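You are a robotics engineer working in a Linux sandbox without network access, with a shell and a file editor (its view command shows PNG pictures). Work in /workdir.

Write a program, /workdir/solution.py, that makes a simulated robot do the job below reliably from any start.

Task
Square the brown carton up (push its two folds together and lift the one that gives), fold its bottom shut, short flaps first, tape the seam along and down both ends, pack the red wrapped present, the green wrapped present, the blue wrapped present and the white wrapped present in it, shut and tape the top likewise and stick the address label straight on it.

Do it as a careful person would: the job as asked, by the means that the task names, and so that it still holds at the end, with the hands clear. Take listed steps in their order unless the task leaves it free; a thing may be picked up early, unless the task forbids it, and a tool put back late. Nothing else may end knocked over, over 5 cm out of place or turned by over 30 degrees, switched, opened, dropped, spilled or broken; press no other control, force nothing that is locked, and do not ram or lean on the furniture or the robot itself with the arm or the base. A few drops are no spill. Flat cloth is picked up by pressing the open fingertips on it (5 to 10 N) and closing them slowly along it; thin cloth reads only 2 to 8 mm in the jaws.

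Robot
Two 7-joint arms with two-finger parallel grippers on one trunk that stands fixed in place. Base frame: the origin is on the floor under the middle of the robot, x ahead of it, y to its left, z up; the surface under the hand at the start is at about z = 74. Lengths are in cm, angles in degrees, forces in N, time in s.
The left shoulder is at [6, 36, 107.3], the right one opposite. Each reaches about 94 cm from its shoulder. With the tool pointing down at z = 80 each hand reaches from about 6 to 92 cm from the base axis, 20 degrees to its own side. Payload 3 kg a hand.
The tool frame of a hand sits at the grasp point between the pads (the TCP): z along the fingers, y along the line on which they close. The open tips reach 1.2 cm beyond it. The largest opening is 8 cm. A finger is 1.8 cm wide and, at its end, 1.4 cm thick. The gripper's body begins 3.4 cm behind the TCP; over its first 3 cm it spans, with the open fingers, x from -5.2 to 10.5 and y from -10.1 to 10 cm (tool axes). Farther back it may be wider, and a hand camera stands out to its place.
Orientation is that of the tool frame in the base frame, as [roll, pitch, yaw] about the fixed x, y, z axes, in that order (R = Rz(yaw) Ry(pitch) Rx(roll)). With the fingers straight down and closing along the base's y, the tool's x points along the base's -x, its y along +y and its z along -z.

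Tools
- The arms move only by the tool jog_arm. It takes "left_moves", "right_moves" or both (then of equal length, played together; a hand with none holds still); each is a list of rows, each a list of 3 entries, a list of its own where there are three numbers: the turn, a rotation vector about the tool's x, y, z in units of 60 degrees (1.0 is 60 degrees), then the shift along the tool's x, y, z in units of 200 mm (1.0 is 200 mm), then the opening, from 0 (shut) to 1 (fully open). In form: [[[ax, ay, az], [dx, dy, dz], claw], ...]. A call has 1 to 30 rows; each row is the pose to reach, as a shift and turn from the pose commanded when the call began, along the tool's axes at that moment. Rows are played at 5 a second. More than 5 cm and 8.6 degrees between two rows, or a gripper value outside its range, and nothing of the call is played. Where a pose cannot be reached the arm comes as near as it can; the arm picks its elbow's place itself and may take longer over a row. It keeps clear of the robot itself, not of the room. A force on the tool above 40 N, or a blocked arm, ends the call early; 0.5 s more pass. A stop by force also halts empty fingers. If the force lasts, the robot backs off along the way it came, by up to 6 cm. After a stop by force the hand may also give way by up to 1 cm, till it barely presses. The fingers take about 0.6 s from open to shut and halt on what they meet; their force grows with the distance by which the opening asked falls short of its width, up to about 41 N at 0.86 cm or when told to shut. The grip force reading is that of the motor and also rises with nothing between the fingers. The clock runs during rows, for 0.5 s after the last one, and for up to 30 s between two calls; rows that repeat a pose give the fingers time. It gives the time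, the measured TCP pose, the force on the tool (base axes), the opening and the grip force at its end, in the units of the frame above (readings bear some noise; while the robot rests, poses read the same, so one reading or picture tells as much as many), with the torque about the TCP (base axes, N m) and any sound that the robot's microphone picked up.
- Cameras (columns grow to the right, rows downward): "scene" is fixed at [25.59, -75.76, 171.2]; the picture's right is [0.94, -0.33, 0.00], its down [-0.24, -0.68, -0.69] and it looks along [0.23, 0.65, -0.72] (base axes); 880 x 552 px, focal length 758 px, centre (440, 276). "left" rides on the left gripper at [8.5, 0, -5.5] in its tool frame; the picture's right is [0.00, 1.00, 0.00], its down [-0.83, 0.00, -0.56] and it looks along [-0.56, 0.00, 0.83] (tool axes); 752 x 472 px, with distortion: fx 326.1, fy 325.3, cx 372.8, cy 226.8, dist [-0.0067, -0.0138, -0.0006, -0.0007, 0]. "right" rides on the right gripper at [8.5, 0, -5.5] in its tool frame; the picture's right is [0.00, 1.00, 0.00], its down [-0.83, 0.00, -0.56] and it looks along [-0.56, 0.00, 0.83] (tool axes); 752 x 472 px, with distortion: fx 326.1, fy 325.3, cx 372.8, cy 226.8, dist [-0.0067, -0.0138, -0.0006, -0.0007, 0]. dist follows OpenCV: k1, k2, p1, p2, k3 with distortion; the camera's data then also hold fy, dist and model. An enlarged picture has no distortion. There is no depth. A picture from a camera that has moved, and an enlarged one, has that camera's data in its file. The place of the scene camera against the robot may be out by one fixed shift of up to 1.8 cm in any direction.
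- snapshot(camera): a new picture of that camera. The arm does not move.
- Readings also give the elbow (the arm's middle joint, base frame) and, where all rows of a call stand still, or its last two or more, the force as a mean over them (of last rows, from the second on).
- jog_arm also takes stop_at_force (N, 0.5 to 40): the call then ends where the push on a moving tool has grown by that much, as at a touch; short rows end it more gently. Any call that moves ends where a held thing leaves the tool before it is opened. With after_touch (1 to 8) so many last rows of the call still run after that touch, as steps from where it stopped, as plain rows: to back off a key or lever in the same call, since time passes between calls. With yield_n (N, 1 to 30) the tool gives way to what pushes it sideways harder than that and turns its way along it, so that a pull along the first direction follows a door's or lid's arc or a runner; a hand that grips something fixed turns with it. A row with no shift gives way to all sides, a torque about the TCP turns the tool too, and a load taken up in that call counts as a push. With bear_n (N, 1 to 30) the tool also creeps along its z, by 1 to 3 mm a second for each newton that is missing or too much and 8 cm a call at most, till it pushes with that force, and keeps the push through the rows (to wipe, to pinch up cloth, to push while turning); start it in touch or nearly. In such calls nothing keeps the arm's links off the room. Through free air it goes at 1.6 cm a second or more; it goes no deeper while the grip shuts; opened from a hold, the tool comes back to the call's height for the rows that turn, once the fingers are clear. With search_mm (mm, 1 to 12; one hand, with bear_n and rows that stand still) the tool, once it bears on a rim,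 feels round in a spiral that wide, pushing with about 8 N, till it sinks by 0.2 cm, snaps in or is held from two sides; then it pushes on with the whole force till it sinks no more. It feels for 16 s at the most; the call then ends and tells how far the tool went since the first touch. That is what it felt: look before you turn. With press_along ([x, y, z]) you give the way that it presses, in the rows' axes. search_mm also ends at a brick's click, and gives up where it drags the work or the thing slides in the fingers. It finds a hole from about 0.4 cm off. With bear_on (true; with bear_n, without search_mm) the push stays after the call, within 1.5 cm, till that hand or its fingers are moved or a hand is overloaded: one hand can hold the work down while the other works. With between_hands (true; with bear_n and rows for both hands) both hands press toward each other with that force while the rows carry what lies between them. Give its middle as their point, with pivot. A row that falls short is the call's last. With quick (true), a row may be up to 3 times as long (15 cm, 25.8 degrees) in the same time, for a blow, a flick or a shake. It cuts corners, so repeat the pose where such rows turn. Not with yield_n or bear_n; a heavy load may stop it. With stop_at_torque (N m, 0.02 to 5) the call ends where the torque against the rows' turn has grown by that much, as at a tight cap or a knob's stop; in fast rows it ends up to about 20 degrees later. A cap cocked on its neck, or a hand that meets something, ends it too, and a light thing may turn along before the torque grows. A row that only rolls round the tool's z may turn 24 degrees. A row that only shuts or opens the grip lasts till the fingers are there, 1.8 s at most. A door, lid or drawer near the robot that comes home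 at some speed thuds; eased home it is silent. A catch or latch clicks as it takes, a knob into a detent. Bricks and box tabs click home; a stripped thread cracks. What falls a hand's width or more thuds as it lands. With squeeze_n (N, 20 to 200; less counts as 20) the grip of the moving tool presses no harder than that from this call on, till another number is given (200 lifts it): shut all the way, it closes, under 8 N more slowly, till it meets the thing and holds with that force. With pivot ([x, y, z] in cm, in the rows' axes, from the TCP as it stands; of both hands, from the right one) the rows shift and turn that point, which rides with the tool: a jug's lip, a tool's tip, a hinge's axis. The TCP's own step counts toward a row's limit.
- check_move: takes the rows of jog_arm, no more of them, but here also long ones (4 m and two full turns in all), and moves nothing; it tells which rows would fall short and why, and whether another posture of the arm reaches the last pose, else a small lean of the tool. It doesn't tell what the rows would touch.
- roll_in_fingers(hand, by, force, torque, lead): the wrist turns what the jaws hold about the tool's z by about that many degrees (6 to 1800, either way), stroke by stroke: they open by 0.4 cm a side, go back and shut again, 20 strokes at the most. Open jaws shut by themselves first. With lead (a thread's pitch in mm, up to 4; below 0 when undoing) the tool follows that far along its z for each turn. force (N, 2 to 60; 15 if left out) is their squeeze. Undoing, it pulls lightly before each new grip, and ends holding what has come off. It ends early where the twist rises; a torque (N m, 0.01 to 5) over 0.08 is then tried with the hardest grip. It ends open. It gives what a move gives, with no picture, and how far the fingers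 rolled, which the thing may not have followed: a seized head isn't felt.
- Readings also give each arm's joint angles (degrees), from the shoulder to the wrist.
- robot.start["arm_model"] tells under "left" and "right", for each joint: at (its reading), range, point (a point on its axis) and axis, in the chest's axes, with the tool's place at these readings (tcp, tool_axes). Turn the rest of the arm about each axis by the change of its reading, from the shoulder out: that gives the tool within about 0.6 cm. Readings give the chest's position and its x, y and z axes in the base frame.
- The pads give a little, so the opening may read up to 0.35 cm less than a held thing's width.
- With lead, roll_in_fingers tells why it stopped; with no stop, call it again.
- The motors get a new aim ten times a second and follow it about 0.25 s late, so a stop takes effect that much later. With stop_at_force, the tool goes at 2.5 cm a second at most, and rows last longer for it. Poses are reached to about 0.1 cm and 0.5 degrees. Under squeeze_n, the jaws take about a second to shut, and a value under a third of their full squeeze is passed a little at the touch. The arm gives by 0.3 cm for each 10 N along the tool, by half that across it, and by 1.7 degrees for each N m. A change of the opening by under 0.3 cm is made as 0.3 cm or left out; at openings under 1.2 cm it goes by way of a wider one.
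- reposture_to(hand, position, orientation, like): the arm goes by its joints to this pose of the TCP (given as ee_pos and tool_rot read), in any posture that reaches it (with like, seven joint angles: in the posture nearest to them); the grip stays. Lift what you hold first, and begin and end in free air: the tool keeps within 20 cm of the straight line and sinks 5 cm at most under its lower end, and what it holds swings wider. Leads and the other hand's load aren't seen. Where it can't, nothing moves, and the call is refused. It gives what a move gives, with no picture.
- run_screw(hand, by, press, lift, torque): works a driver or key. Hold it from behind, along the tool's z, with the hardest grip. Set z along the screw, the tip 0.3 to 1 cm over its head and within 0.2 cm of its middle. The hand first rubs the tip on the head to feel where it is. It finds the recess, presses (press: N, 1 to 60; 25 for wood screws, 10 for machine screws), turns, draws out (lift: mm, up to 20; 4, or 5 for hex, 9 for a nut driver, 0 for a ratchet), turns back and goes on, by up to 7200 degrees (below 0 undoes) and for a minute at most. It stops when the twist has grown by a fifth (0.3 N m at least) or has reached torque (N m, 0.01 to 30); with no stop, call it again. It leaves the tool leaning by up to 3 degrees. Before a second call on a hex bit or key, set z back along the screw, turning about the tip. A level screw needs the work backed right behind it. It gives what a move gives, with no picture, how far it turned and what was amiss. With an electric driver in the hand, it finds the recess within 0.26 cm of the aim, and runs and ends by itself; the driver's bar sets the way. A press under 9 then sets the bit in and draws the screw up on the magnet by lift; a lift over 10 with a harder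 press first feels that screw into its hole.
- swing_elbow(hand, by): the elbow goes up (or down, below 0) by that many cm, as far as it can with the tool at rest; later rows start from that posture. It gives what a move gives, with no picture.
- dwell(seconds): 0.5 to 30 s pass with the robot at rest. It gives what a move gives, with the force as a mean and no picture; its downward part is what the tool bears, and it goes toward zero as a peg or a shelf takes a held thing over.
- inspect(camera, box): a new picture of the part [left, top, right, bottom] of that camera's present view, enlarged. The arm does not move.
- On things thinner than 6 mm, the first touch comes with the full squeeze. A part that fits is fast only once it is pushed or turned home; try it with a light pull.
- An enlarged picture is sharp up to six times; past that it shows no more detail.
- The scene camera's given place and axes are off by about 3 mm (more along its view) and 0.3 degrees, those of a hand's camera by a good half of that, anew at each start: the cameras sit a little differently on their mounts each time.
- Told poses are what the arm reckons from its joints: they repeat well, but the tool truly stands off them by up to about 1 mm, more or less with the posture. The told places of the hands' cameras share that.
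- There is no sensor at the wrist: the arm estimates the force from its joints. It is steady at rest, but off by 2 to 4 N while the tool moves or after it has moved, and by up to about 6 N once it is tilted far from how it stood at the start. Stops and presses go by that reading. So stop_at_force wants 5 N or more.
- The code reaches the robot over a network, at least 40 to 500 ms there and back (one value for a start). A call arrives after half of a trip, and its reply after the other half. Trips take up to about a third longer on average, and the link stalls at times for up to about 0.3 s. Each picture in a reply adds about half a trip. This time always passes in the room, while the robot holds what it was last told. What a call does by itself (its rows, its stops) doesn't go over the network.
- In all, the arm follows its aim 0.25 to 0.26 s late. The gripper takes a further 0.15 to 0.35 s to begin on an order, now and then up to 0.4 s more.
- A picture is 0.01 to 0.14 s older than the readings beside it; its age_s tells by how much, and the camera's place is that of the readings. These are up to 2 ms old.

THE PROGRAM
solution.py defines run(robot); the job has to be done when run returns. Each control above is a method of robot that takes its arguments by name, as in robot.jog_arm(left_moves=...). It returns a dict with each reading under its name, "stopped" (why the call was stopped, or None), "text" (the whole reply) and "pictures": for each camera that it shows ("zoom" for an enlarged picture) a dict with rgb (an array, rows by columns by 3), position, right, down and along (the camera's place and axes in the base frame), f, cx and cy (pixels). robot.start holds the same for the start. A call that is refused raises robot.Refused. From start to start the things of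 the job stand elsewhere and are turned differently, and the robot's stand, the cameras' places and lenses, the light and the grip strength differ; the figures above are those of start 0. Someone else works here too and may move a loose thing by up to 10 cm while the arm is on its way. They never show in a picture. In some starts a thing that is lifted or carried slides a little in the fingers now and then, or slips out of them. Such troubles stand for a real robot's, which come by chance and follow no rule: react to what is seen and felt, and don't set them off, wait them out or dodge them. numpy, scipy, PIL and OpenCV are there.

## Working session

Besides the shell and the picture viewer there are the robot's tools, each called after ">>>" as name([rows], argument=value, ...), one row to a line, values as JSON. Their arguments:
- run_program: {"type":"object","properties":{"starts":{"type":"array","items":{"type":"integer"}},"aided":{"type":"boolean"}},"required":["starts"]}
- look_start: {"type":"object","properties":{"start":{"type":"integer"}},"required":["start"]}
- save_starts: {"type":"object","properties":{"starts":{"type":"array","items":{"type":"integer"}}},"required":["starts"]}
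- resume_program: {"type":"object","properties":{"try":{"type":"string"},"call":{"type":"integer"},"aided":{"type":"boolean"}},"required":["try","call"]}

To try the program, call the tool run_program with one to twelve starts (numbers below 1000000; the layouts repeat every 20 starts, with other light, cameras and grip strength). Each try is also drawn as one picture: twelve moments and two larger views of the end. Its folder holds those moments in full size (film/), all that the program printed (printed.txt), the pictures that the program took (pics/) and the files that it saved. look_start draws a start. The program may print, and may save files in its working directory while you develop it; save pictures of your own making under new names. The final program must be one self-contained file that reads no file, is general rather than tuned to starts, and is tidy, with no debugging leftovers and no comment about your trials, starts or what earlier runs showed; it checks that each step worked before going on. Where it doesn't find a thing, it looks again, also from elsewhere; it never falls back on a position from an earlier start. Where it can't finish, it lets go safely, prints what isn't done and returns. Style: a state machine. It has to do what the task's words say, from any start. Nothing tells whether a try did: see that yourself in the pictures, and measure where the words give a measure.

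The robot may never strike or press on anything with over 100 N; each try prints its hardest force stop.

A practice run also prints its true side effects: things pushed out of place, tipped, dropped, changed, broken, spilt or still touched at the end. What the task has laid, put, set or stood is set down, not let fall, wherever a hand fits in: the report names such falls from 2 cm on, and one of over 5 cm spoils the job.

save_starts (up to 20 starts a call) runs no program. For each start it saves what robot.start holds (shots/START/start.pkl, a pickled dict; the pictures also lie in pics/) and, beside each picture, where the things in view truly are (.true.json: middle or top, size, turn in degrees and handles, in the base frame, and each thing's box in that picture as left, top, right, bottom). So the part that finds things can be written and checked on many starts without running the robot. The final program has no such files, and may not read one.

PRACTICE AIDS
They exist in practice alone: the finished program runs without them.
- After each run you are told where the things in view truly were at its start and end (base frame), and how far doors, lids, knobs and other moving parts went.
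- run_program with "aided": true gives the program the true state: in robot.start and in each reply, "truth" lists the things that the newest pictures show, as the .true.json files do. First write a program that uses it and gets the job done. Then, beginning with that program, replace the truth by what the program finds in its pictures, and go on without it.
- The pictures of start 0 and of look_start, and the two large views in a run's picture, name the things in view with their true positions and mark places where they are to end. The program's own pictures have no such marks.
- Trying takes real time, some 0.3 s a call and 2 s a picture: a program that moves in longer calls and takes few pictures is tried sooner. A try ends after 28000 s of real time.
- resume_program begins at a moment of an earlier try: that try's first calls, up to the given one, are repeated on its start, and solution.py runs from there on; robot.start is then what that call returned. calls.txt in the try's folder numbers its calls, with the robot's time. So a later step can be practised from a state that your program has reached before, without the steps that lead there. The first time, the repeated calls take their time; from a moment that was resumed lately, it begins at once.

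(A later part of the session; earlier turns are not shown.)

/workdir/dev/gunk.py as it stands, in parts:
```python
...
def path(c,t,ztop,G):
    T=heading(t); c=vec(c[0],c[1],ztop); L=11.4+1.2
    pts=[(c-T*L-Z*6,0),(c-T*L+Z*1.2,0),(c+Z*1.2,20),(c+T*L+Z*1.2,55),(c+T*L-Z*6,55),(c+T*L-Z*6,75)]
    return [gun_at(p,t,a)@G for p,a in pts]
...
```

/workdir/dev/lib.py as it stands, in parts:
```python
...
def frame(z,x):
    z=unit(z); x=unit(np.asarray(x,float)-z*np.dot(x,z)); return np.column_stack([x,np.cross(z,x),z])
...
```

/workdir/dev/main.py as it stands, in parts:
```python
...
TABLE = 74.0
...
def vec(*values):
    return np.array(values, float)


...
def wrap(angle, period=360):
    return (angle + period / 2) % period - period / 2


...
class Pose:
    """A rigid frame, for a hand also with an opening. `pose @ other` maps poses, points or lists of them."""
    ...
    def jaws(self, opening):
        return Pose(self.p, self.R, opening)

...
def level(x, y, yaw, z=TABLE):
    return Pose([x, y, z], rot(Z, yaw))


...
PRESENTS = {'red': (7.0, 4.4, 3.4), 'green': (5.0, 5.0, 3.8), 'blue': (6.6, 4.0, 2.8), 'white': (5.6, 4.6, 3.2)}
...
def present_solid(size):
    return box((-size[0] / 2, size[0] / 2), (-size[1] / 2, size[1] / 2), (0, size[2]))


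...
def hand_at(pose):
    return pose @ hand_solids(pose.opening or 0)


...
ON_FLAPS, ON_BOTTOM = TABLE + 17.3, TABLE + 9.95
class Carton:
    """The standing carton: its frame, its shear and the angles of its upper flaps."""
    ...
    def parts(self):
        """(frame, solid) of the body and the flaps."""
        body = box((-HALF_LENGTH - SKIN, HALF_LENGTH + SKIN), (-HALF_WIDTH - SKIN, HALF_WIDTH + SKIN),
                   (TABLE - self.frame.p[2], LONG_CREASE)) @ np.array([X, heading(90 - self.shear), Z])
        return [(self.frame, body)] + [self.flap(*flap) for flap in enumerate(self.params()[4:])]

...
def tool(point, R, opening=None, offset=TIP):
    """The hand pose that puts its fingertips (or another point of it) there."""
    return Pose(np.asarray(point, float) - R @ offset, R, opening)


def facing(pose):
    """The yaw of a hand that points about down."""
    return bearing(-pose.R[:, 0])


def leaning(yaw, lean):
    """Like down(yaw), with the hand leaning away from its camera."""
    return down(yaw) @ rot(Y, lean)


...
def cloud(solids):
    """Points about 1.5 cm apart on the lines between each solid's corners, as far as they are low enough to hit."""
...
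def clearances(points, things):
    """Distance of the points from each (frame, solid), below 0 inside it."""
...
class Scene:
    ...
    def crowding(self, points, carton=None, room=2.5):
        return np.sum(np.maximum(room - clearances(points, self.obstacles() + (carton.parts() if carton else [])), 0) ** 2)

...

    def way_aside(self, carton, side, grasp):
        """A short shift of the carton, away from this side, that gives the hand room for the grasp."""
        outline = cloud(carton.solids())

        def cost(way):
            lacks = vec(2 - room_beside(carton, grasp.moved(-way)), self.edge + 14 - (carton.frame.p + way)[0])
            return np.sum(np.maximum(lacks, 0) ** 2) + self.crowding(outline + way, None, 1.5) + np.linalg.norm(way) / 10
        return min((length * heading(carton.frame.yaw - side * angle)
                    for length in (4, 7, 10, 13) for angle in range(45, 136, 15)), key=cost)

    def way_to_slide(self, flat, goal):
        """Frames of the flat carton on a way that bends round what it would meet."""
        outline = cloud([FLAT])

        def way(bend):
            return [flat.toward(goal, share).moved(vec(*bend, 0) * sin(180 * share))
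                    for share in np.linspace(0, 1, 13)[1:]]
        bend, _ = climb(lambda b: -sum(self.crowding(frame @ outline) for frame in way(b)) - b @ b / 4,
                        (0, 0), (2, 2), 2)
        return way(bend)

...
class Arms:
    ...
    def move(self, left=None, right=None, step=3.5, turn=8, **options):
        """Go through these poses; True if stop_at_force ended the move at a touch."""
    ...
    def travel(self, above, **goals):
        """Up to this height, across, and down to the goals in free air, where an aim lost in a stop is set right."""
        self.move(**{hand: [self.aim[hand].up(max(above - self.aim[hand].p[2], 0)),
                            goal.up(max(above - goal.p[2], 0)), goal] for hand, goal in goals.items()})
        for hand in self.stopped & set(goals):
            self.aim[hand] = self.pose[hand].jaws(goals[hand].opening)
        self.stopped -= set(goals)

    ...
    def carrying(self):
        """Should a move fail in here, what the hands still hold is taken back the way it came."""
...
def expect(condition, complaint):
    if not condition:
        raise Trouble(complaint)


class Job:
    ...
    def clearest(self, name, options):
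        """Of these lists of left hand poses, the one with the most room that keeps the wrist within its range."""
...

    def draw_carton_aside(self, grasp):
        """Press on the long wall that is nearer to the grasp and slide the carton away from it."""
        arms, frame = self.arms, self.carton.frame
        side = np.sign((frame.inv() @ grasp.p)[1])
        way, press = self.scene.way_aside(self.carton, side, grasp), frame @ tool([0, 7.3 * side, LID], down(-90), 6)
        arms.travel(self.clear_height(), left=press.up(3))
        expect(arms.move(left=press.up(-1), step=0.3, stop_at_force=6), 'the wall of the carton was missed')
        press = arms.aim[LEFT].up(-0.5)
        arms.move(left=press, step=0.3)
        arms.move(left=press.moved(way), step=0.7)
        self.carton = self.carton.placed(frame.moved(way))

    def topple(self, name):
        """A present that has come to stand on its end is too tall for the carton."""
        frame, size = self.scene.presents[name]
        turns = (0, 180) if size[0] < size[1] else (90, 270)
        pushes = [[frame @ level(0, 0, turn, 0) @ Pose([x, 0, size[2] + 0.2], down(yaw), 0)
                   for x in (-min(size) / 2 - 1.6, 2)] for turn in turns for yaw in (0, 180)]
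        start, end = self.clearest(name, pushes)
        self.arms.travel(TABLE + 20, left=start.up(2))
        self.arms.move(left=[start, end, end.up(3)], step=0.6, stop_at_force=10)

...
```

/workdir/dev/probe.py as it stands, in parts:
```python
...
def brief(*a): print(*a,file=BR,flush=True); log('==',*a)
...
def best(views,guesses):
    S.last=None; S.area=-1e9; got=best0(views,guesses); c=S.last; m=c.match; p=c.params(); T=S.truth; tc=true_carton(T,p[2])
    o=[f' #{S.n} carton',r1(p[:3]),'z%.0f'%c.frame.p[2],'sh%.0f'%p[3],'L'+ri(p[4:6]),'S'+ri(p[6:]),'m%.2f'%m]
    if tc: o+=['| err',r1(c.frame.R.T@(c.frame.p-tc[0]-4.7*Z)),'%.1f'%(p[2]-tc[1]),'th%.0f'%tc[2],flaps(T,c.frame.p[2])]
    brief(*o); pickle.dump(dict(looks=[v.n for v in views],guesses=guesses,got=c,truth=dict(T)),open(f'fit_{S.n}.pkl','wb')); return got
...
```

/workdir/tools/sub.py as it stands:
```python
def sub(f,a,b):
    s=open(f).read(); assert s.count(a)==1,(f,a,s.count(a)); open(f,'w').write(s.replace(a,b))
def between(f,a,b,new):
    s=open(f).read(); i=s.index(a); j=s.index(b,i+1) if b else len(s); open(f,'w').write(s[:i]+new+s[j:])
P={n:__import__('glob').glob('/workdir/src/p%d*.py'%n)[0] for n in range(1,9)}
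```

```bash
cd /workdir; cat > tools/pk.sh <<'EOF'
#!/bin/bash
# packing part of brief.txt
for r in "$@"; do echo "== ${r: -3}"; awk '/^>open_long_flaps/{p=1} /^>raise_long/{print; exit} p' $r/brief.txt | grep -v " carton \[\|^>look_again\|find_present\|^>open_long\|^#.*left the tool\|^>pack #[0-9]* t[0-9]* $\|tumbled" | sed 's/stopped in row [0-9]* (left hand): //; s/the held thing left the tool/SLIP/; s/TROUBLE/T/; s/ present//' | cut -c1-150; done
EOF
chmod +x tools/pk.sh; tools/pk.sh runs/065_start16[1-9]
```

```text
== 161
#192 ['pack:1856'] heard:thud
DROP blue at K [0.0,-2.0,12.0] o 0.0
T #193 pack SLIP
>take_out #198 t421 r[-0.0,-3.5,2.1]t0 g[-0.0,3.8,2.3]t0 b[0.1,-3.4,5.2]t0
>pack #209 t452 r[0.1,-3.5,2.1]t0 g[0.0,3.7,2.3]t0 b[14.2,33.2,2.2]t0
#240 ['pack:1853'] heard:thud
DROP white at K [3.4,15.6,25.0] o 0.0
T #241 pack SLIP
>pack #244 t511 r[0.0,-3.5,2.1]t0 g[0.0,3.7,2.3]t0 b[-0.0,-3.4,5.2]t0 w[5.7,26.1,2.4]t0
>raise_long_flaps #268 t548 r[0.0,-3.5,2.1]t0 g[0.0,3.7,2.3]t0 b[-0.0,-3.4,5.2]t0 w[0.0,3.7,5.8]t0
== 162
DROP red at K [-2.2,3.0,25.0] o 0.0
T #157 pack SLIP
>take_out #160 t373 r[-5.3,1.7,2.4]t180
T #177 pack the green does not go in
>pack #183 t446 r[-5.3,1.6,2.4]t180 g[-16.7,30.9,2.7]t0
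T #209 pack the blue lay too close to the carton
T #219 pack the blue lay too close to the carton
T #229 pack the blue lay too close to the carton
#246 ['pack:1853'] heard:thud
DROP blue at K [-10.8,14.9,25.0] o 0.0
T #247 pack SLIP
>pack #250 t581 r[-5.9,1.6,2.4]t180 g[-0.3,-2.5,2.9]t90 b[-15.1,18.2,2.2]t0
T #267 pack the blue does not go in
>pack #273 t651 r[-6.0,1.6,2.4]t180 g[-0.3,-2.5,2.9]t90 b[-15.0,18.0,2.2]t0
>raise_long_flaps #314 t734 r[-6.6,1.6,2.4]t180 g[-0.3,-2.5,2.9]t90 b[0.0,3.5,1.9]t3 w[0.1,-3.1,7.0]t0
== 164
#158 ['pack:1853'] heard:thud
DROP red at K [2.9,16.7,25.0] o 0.0
T #159 pack SLIP
>pack #162 t359 r[5.5,22.5,1.7]t0
T #245 pack SLIP
>pack #248 t513 r[0.2,-3.4,2.1]t0 g[0.1,3.6,2.3]t0 b[0.1,-3.5,5.2]t0 w[7.5,18.9,1.6]t0
T #256 pack the white lay too close to the carton
>pack #261 t539 r[0.2,-3.4,2.1]t0 g[-0.0,3.5,2.3]t0 b[0.1,-3.5,5.2]t0 w[-2.9,20.8,1.6]t0
T #266 pack the white lay too close to the carton
>pack #271 t559 r[0.1,-3.4,2.1]t0 g[-0.0,3.7,2.3]t0 b[0.1,-3.5,5.2]t0 w[-3.1,27.3,1.6]t0
#283 ['pack:1853'] left hand out of reach, approached as far as the arm can:row 13 (row 13: the arm is stretched; short by 2.4 cm and 5.0 degrees)
T #284 pack left hand out of reach, approached as far as the arm can
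>pack #290 t608 r[0.1,-3.4,2.1]t0 g[0.0,3.7,2.3]t0 b[0.1,-3.5,5.2]t0 w[-3.2,27.4,1.6]t0
T #302 pack SLIP
>pack #305 t629 r[0.1,-3.4,2.1]t0 g[0.0,3.7,2.3]t0 b[0.1,-3.5,5.2]t0 w[-3.4,27.4,1.6]t0
#317 ['pack:1853'] left hand out of reach, approached as far as the arm can:row 13 (row 13: the arm is stretched; short by 2.4 cm and 5.0 degrees)
T #318 pack left hand out of reach, approached as far as the arm can
>pack #324 t678 r[0.1,-3.4,2.1]t0 g[0.0,3.6,2.3]t0 b[0.1,-3.5,5.2]t0 w[-3.3,27.2,1.6]t0
#336 ['pack:1853'] left hand out of reach, approached as far as the arm can:row 13 (row 13: the arm is stretched; short by 2.2 cm and 5.0 degrees)
T #337 pack left hand out of reach, approached as far as the arm can
>pack #343 t726 r[0.1,-3.4,2.1]t0 g[-0.0,3.7,2.3]t0 b[0.1,-3.5,5.2]t0 w[-3.4,27.0,1.6]t0
#355 ['pack:1853'] left hand out of reach, approached as far as the arm can:row 13 (row 13: the arm is stretched; short by 2.4 cm and 5.0 degrees)
T #356 pack left hand out of reach, approached as far as the arm can
END #359 t771 real1653 elbow35/54 margin(10, 'lJ6#73') done6
== 165
#197 ['pack:1853'] heard:thud
DROP blue at K [2.7,11.3,25.0] o 0.0
T #198 pack SLIP
>pack #201 t414 r[-0.0,-3.3,2.1]t0 g[0.1,3.6,2.3]t0 b[4.5,18.0,1.4]t0
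#238 ['pack:1856'] heard:thud
DROP white at K [0.0,2.7,14.1] o 0.0
T #239 pack SLIP
>take_out #244 t484 r[-0.1,-3.2,2.1]t0 g[-0.0,3.6,2.3]t0 b[-0.0,-3.3,5.2]t0 w[0.2,4.0,5.8]t0
>pack #255 t512 r[-0.2,-3.3,2.1]t0 g[-0.0,3.5,2.3]t0 b[-0.1,-3.2,5.2]t0 w[7.6,26.9,2.4]t0
>raise_long_flaps #274 t542 r[-0.1,-3.3,2.1]t0 g[0.0,3.6,2.3]t0 b[0.0,-3.2,5.2]t0 w[0.2,3.5,5.8]t0
== 166
DROP blue at K [0.9,4.9,25.0] o 0.0
T #221 pack SLIP
>take_out #224 t499 r[-0.1,-4.0,2.1]t0 g[-0.1,3.5,2.3]t0 b[1.9,2.9,5.6]t0
>pack #235 t530 r[-0.1,-4.0,2.1]t0 g[-0.1,3.5,2.3]t0 b[5.0,39.5,2.2]t0
DROP white at K [-0.0,2.7,10.2] o 0.0
T #270 pack SLIP
>take_out #275 t606 r[-0.0,-4.0,2.1]t0 g[-0.1,3.5,2.3]t0 b[0.1,-3.7,5.2]t0 w[0.0,3.7,5.8]t0
>pack #286 t638 r[-0.0,-3.9,2.1]t0 g[-0.0,3.5,2.3]t0 b[0.1,-3.7,5.2]t0 w[6.8,47.6,2.4]t0
>raise_long_flaps #305 t673 r[-0.1,-3.9,2.1]t0 g[-0.0,3.5,2.3]t0 b[0.0,-3.7,5.2]t0 w[0.0,3.4,5.8]t0
== 168
#190 ['pack:1856'] heard:thud
DROP green at K [0.0,2.7,13.6] o 0.0
T #191 pack SLIP
>take_out #196 t403 r[-0.1,-3.3,2.1]t0 g[0.1,3.6,2.2]t0
>pack #207 t434 r[-0.1,-3.3,2.1]t0 g[8.6,38.4,2.7]t0
T #238 pack SLIP
>pack #245 t493 r[-0.1,-3.2,2.1]t0 g[0.0,3.5,2.2]t0 b[-5.0,33.7,2.2]t0
T #257 pack SLIP
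>pack #260 t514 r[-0.0,-3.3,2.1]t0 g[0.1,3.5,2.2]t0 b[-4.3,25.0,1.4]t0
#297 ['pack:1856'] heard:thud
DROP white at K [0.0,2.7,13.6] o 0.0
T #298 pack SLIP
>take_out #303 t584 r[-0.1,-3.3,2.1]t0 g[0.1,3.5,2.2]t0 b[-0.1,-3.1,5.2]t0 w[-0.0,3.6,5.7]t0
T #309 take_out SLIP
>take_out #312 t604 r[-0.1,-3.3,2.1]t0 g[0.2,3.4,2.2]t0 b[-0.1,-3.0,5.2]t0 w[-7.0,2.6,3.0]t90
>raise_long_flaps #312 t604 r[-0.1,-3.3,2.1]t0 g[0.2,3.4,2.2]t0 b[-0.1,-3.0,5.2]t0 w[-7.0,2.6,3.0]t90
== 169
T #157 pack SLIP
>pack #163 t337 r[6.6,40.5,2.5]t0
#178 ['pack:1856'] heard:thud
DROP red at K [0.0,0.3,12.1] o 0.0
T #179 pack SLIP
>take_out #184 t374 r[-0.0,-1.5,2.1]t0
>pack #195 t406 r[6.7,40.5,2.5]t0
#251 ['pack:1856'] heard:thud
DROP blue at K [0.0,-2.0,13.0] o 0.0
T #252 pack SLIP
>take_out #257 t517 r[-0.1,-3.5,2.0]t0 g[0.1,3.8,2.3]t0 b[0.1,-3.7,5.1]t0
T #262 take_out SLIP
>take_out #268 t540 r[-0.1,-3.5,2.0]t0 g[0.0,3.8,2.3]t0 b[0.2,-2.9,5.1]t0
>pack #279 t569 r[-0.0,-3.6,2.1]t0 g[0.0,3.8,2.3]t0 b[2.0,33.6,2.2]t0
>raise_long_flaps #317 t630 r[0.0,-3.6,2.1]t0 g[0.1,3.8,2.3]t0 b[0.3,-3.7,5.2]t0 w[0.2,3.7,5.8]t0
```

```bash
cd /workdir; tools/pk.sh runs/065_start17[2679] | cut -c1-130 | sed 's/r\[-*0\.[0-9],-3.[0-9],2.[0-9]\]t0//; s/g\[-*0\.[0-9],3.[0-9],2.[0-9]\]t0//; s/b\[-*0\.[0-9],-3.[0-9],5.[0-9]\]t0//'; sed -n '/^>open_long/,/^>raise_long/p' runs/065_start176/brief.txt | grep " carton \[\|find_present green" | cut -c1-110 | head -24
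```

```text
== 172
#166 ['pack:1856'] heard:thud
DROP red at K [0.0,0.3,15.5] o 0.0
T #167 pack SLIP
>take_out #172 t383 r[0.0,-1.2,2.1]t0
T #178 take_out SLIP
>pack #181 t410 r[12.3,22.1,1.7]t0
T #189 pack the red lay too close to the carton
>pack #194 t437 r[12.3,22.5,1.7]t0
T #199 pack the red lay too close to the carton
>pack #204 t456 r[12.4,22.6,1.7]t0
T #209 pack the red lay too close to the carton
>pack #214 t476 r[13.7,22.4,1.7]t0
T #219 pack the red lay too close to the carton
>pack #224 t495 r[16.4,23.9,1.7]t0
#295 ['pack:1853'] heard:thud
DROP white at K [2.2,9.2,25.0] o 0.0
T #296 pack SLIP
>pack #299 t640    w[4.6,19.3,1.6]t0
T #309 pack the white lay too close to the carton
>pack #314 t672    w[5.0,19.9,1.6]t0
>raise_long_flaps #333 t707  g[0.1,4.0,2.3]t0  w[0.7,4.6,5.8]t0
== 176
#195 ['pack:1853'] heard:thud
DROP green at K [1.1,9.5,25.0] o 0.0
T #196 pack SLIP
>pack #199 t476 r[-0.2,-2.1,2.2]t3 g[2.6,19.2,1.9]t0
T #207 pack the green lay too close to the carton
>pack #212 t505 r[-0.1,-2.1,2.2]t3 g[0.4,19.6,1.9]t0
T #217 pack the green lay too close to the carton
>pack #222 t527 r[0.1,-2.1,2.2]t3 g[-1.3,19.9,1.9]t0
T #227 pack the green lay too close to the carton
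>pack #232 t550 r[0.0,-2.1,2.2]t3 g[-2.9,20.1,1.9]t0
T #237 pack the green lay too close to the carton
>pack #242 t572 r[-0.1,-2.1,2.2]t3 g[-8.2,19.8,1.9]t0
T #247 pack the green lay too close to the carton
>pack #252 t593 r[-0.0,-2.0,2.2]t3 g[-8.1,20.0,1.9]t0
T #257 pack the green lay too close to the carton
>pack #262 t617 r[-0.2,-2.0,2.2]t3 g[-17.3,18.8,1.9]t0
#293 ['pack:1853'] heard:thud
DROP blue at K [-8.7,16.3,25.0] o 0.0
T #294 pack SLIP
>pack #297 t692 r[-0.1,-2.0,2.2]t3  b[-12.9,22.0,1.4]t0
>raise_long_flaps #338 t776 r[-0.1,-2.1,2.1]t0  b[0.2,-4.1,5.2]t0 w[0.0,3.7,5.8]t0
== 177
#158 ['pack:1853'] heard:thud
DROP red at K [-1.6,14.0,25.0] o 0.0
T #159 pack SLIP
>pack #163 t347 r[-2.9,19.2,1.7]t0
T #173 pack the red lay too close to the carton
>pack #180 t383 r[-3.7,22.4,1.7]t0
#213 ['pack:1853'] heard:thud
DROP green at K [0.4,19.0,25.0] o 0.0
T #214 pack SLIP
>pack #217 t446  g[0.4,27.7,1.9]t0
>raise_long_flaps #282 t551    w[-0.1,3.6,5.8]t0
== 179
#173 ['pack:1853'] heard:thud
DROP green at K [1.2,12.4,25.0] o 0.0
T #174 pack SLIP
>pack #177 t376  g[1.8,19.2,1.9]t0
T #185 pack the green lay too close to the carton
>pack #191 t402  g[1.7,26.2,1.9]t0
#222 ['pack:1853'] heard:thud
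DROP blue at K [5.6,14.2,25.0] o 0.0
T #223 pack SLIP
>pack #226 t460   b[8.4,20.7,1.4]t0
>raise_long_flaps #267 t528    w[-0.2,3.7,5.8]t0
 #155 carton [53.7,-13.1,22.6] z84 sh-3 L[-70,-66] S[3,-2] m0.85 | err [0.3,0.0,0.0] -0.4 th87 [-65,-64,0,1]
 #162 find_present green NONE true[45.0,20.1,76.7]-139.0 tilt0
 #168 find_present green NONE true[45.0,20.1,76.7]-139.0 tilt0
 #174 carton [53.4,-13.2,22.4] z84 sh-1 L[-69,-65] S[0,2] m0.96 | err [0.0,0.1,0.0] -0.6 th87 [-65,-64,0,1]
 #183 carton [53.7,-13.1,22.6] z84 sh-3 L[-70,-66] S[2,-2] m0.83 | err [0.3,0.0,0.0] -0.4 th87 [-65,-64,0,1]
 #199 carton [53.7,-13.1,22.6] z84 sh-3 L[-70,-66] S[3,-2] m0.83 | err [0.3,0.0,0.0] -0.4 th87 [-65,-64,0,1]
 #212 carton [54.6,-13.1,18.8] z84 sh-3 L[-70,-65] S[-2,0] m0.82 | err [0.1,0.0,0.0] -0.2 th87 [-65,-64,0,-1]
 #222 carton [55.4,-13.2,15.7] z84 sh-3 L[-70,-65] S[-3,2] m0.87 | err [-0.0,-0.0,0.0] -0.3 th87 [-65,-64,0,-2
 #232 carton [56.1,-13.3,13.2] z84 sh-3 L[-70,-65] S[0,2] m0.85 | err [-0.0,0.0,0.0] 0.2 th87 [-65,-64,0,-2]
 #242 carton [58.5,-13.4,4.8] z84 sh-2 L[-70,-65] S[0,0] m0.82 | err [0.1,0.1,0.0] -0.2 th87 [-65,-64,0,-2]
 #252 carton [58.5,-13.6,5.0] z84 sh-2 L[-70,-65] S[0,0] m0.81 | err [0.1,0.0,0.0] -0.0 th87 [-65,-64,0,-2]
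 #262 carton [62.7,-15.7,-9.5] z84 sh-2 L[-67,-65] S[2,-2] m0.79 | err [0.3,0.1,0.0] 0.5 th87 [-65,-64,0,-2]
 #275 carton [62.6,-15.7,-9.2] z84 sh-2 L[-66,-65] S[-2,-1] m0.86 | err [0.2,0.2,0.0] 0.8 th87 [-65,-64,0,-2]
 #281 carton [62.5,-15.7,-9.5] z84 sh-3 L[-70,-65] S[0,0] m0.84 | err [0.1,0.1,0.0] 0.5 th87 [-65,-64,0,-2]
 #297 carton [62.5,-15.8,-9.4] z84 sh-3 L[-68,-65] S[0,0] m0.85 | err [0.2,0.1,0.0] 0.6 th87 [-65,-64,0,-2]
 #313 carton [62.5,-15.6,-9.3] z84 sh-3 L[-67,-65] S[-2,-1] m0.85 | err [0.1,0.2,0.0] 0.7 th87 [-65,-64,0,-2]
 #319 carton [62.5,-15.8,-9.4] z84 sh-2 L[-70,-65] S[0,0] m0.84 | err [0.2,0.1,0.0] 0.6 th87 [-65,-64,0,-2]
 #332 carton [62.5,-15.7,-9.3] z84 sh-3 L[-67,-66] S[-2,-1] m0.86 | err [0.1,0.2,0.0] 0.7 th87 [-65,-64,0,-2]
 #338 carton [62.5,-15.7,-9.5] z84 sh-2 L[-70,-65] S[0,0] m0.84 | err [0.2,0.1,0.0] 0.5 th87 [-65,-64,0,-2]
```

```bash
cd /workdir; cat > /tmp/g.py <<'EOF'
import sys; sys.path.insert(0,'/workdir/dev')
from main import *
C=Carton(level(0,0,0,ON_BOTTOM),0,(-65,-65)); size=vec(*PRESENTS['green'])
def room(g):
    pts=cloud([s for b in (0,3,6) for s in hand_at(g@Pose(-b*Z,opening=g.opening))])
    return min(clearances(pts,C.parts()).min(),pts[:,2].min()-TABLE)
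for x,y in ((0,11),(0,13),(0,15),(0,17),(0,19),(-15,0),(-15,10),(15,10),(-17,0)):
    o=[]
    for yaw in (0,15,30,45):
        F=level(x,y,yaw); best=max((round(room(F@level(0,0,t+e,0)@Pose([0,0,2.8],leaning(0,l),7.5)),1),-abs(l),t+e,l) for t in range(0,360,90) for e in (-20,0,20) for l in range(-60,61,15))
        o.append('%.1f(%d,%d)'%(best[0],best[2],best[3]))
    print(x,y,*o)
EOF
python3 /tmp/g.py
```

```text
0 11 0.7(90,45) 0.7(70,45) 0.6(70,45) -0.4(250,-45)
0 13 0.4(90,30) 0.3(70,30) 0.3(70,30) 0.2(70,60)
0 15 0.5(270,-30) 0.3(70,45) 0.2(70,45) 0.1(90,45)
0 17 1.3(270,-30) 1.3(270,-30) 1.3(250,-30) 0.9(250,-30)
0 19 1.4(270,-15) 1.4(250,-15) 1.4(250,-15) 1.3(250,-30)
-15 0 1.1(0,-30) 0.8(-20,-30) 0.6(-20,-30) 0.1(160,45)
-15 10 1.3(-20,-30) 1.3(-20,-30) 1.3(110,45) 1.3(290,-30)
15 10 1.3(200,-30) 1.3(200,-30) 1.3(180,-30) 1.3(160,-30)
-17 0 1.4(0,-15) 1.3(-20,-15) 1.3(-20,-30) 1.3(290,-30)
```

```bash
cd /workdir; cat > /tmp/ed.py <<'EOF'
from sub import *
between(P[6],"    def way_aside(","    def way_to_slide(",'''    def place_on_board(self, yaw, grip, size, carton):
        """The frame with the most room for a present that the left hand holds at this pose within it."""
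        def cost(place):
            solids = hand_at(place @ grip) + [place @ present_solid(size)]
            return self.crowding(cloud(solids), carton, 3) + (wrap(facing(place @ grip) + 55) / 130) ** 8
        return min((level(*(self.board @ point)[:2], yaw + turn, TABLE + BOARD[-1, 2])
                    for point in box((-5.5, 0, 5.5), (-4.5, 0, 4.5), (0,)) for turn in (0, -45, 45)), key=cost)

    def way_to_slide(''')
between(P[8],"    def draw_carton_aside(","    def topple(",'''    def fetch_present(self, name):
        """It lies too close to the carton for an upright hand, so a leaning one takes it to the board."""
        arms, (frame, size) = self.arms, self.scene.presents[name]
        ways = [[frame @ level(0, 0, turn + skew, 0) @ tool(size[2] * Z, leaning(0, lean), 8, (back - 0.6) * Z)
                 for back in (0, 3, 6, 14)]
                for turn in range(0, 360, 90) for skew in (0, -20, 20) for lean in (0, -15, -30, 15, 30, 45)
                if abs(rot(Z, turn) @ size)[1] < 6]
        way = self.clearest(name, ways)
        arms.travel(TABLE + 25, left=way[-1])
        arms.move(left=way[0], step=0.5, stop_at_force=10)
        self.put_on_board(name, frame, size)

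    def put_on_board(self, name, frame, size):
        """Grip the present that stands on this frame and set it down where the board has room."""
        arms, scene = self.arms, self.scene
        scene.presents[name] = None
        expect(arms.grip(LEFT, 0, squeeze_n=20) > 2.4, f'the {name} present was missed')
        held, width = arms.aim[LEFT], arms.pose[LEFT].opening
        grip = frame.inv() @ held.jaws(width + 1.2)
        place = scene.place_on_board(frame.yaw, grip, size, self.carton)
        goal = (place @ grip).jaws(0)
        with arms.carrying():
            arms.move(left=[held.up(1), held.up(1) @ Pose(-10 * Z, opening=0)] if outside else held, step=0.5)
            arms.travel(TABLE + 20, left=goal.up(5))
        arms.move(left=goal.up(-2), step=0.4, stop_at_force=7)
        arms.grip(LEFT, grip.opening)
        scene.presents[name] = Present(place, size)

''')
EOF
echo skip
```

```text
skip
```

```bash
cd /workdir; ls; wc -l src/*.py; cat tools/ed.sh tools/build.sh; cat solution.py
```

```text
dev
pics
runs
shots
solution.py
src
start0
tools
view
   130 src/p1_geom.py
   169 src/p2_vision.py
   284 src/p3_things.py
   124 src/p4_carton.py
   204 src/p5_poses.py
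   152 src/p6_scene.py
   132 src/p7_arms.py
   813 src/p8_job.py
  2008 total
#!/bin/bash
cd /workdir/tools && python3 -c "import sys; sys.path.insert(0,'.'); exec(open('/tmp/ed.py').read())" && bash build.sh
#!/bin/bash
cd /workdir; cat src/p[0-9]*.py > dev/main.py
import sys; sys.path.insert(0,'/workdir/dev')
import probe
def run(robot):
    probe.sabotage(robot,presents=2,gun='top')
    probe.run(robot,stop=lambda name,job: name=='look_again' and sum(job.setbacks.values())>14)
```

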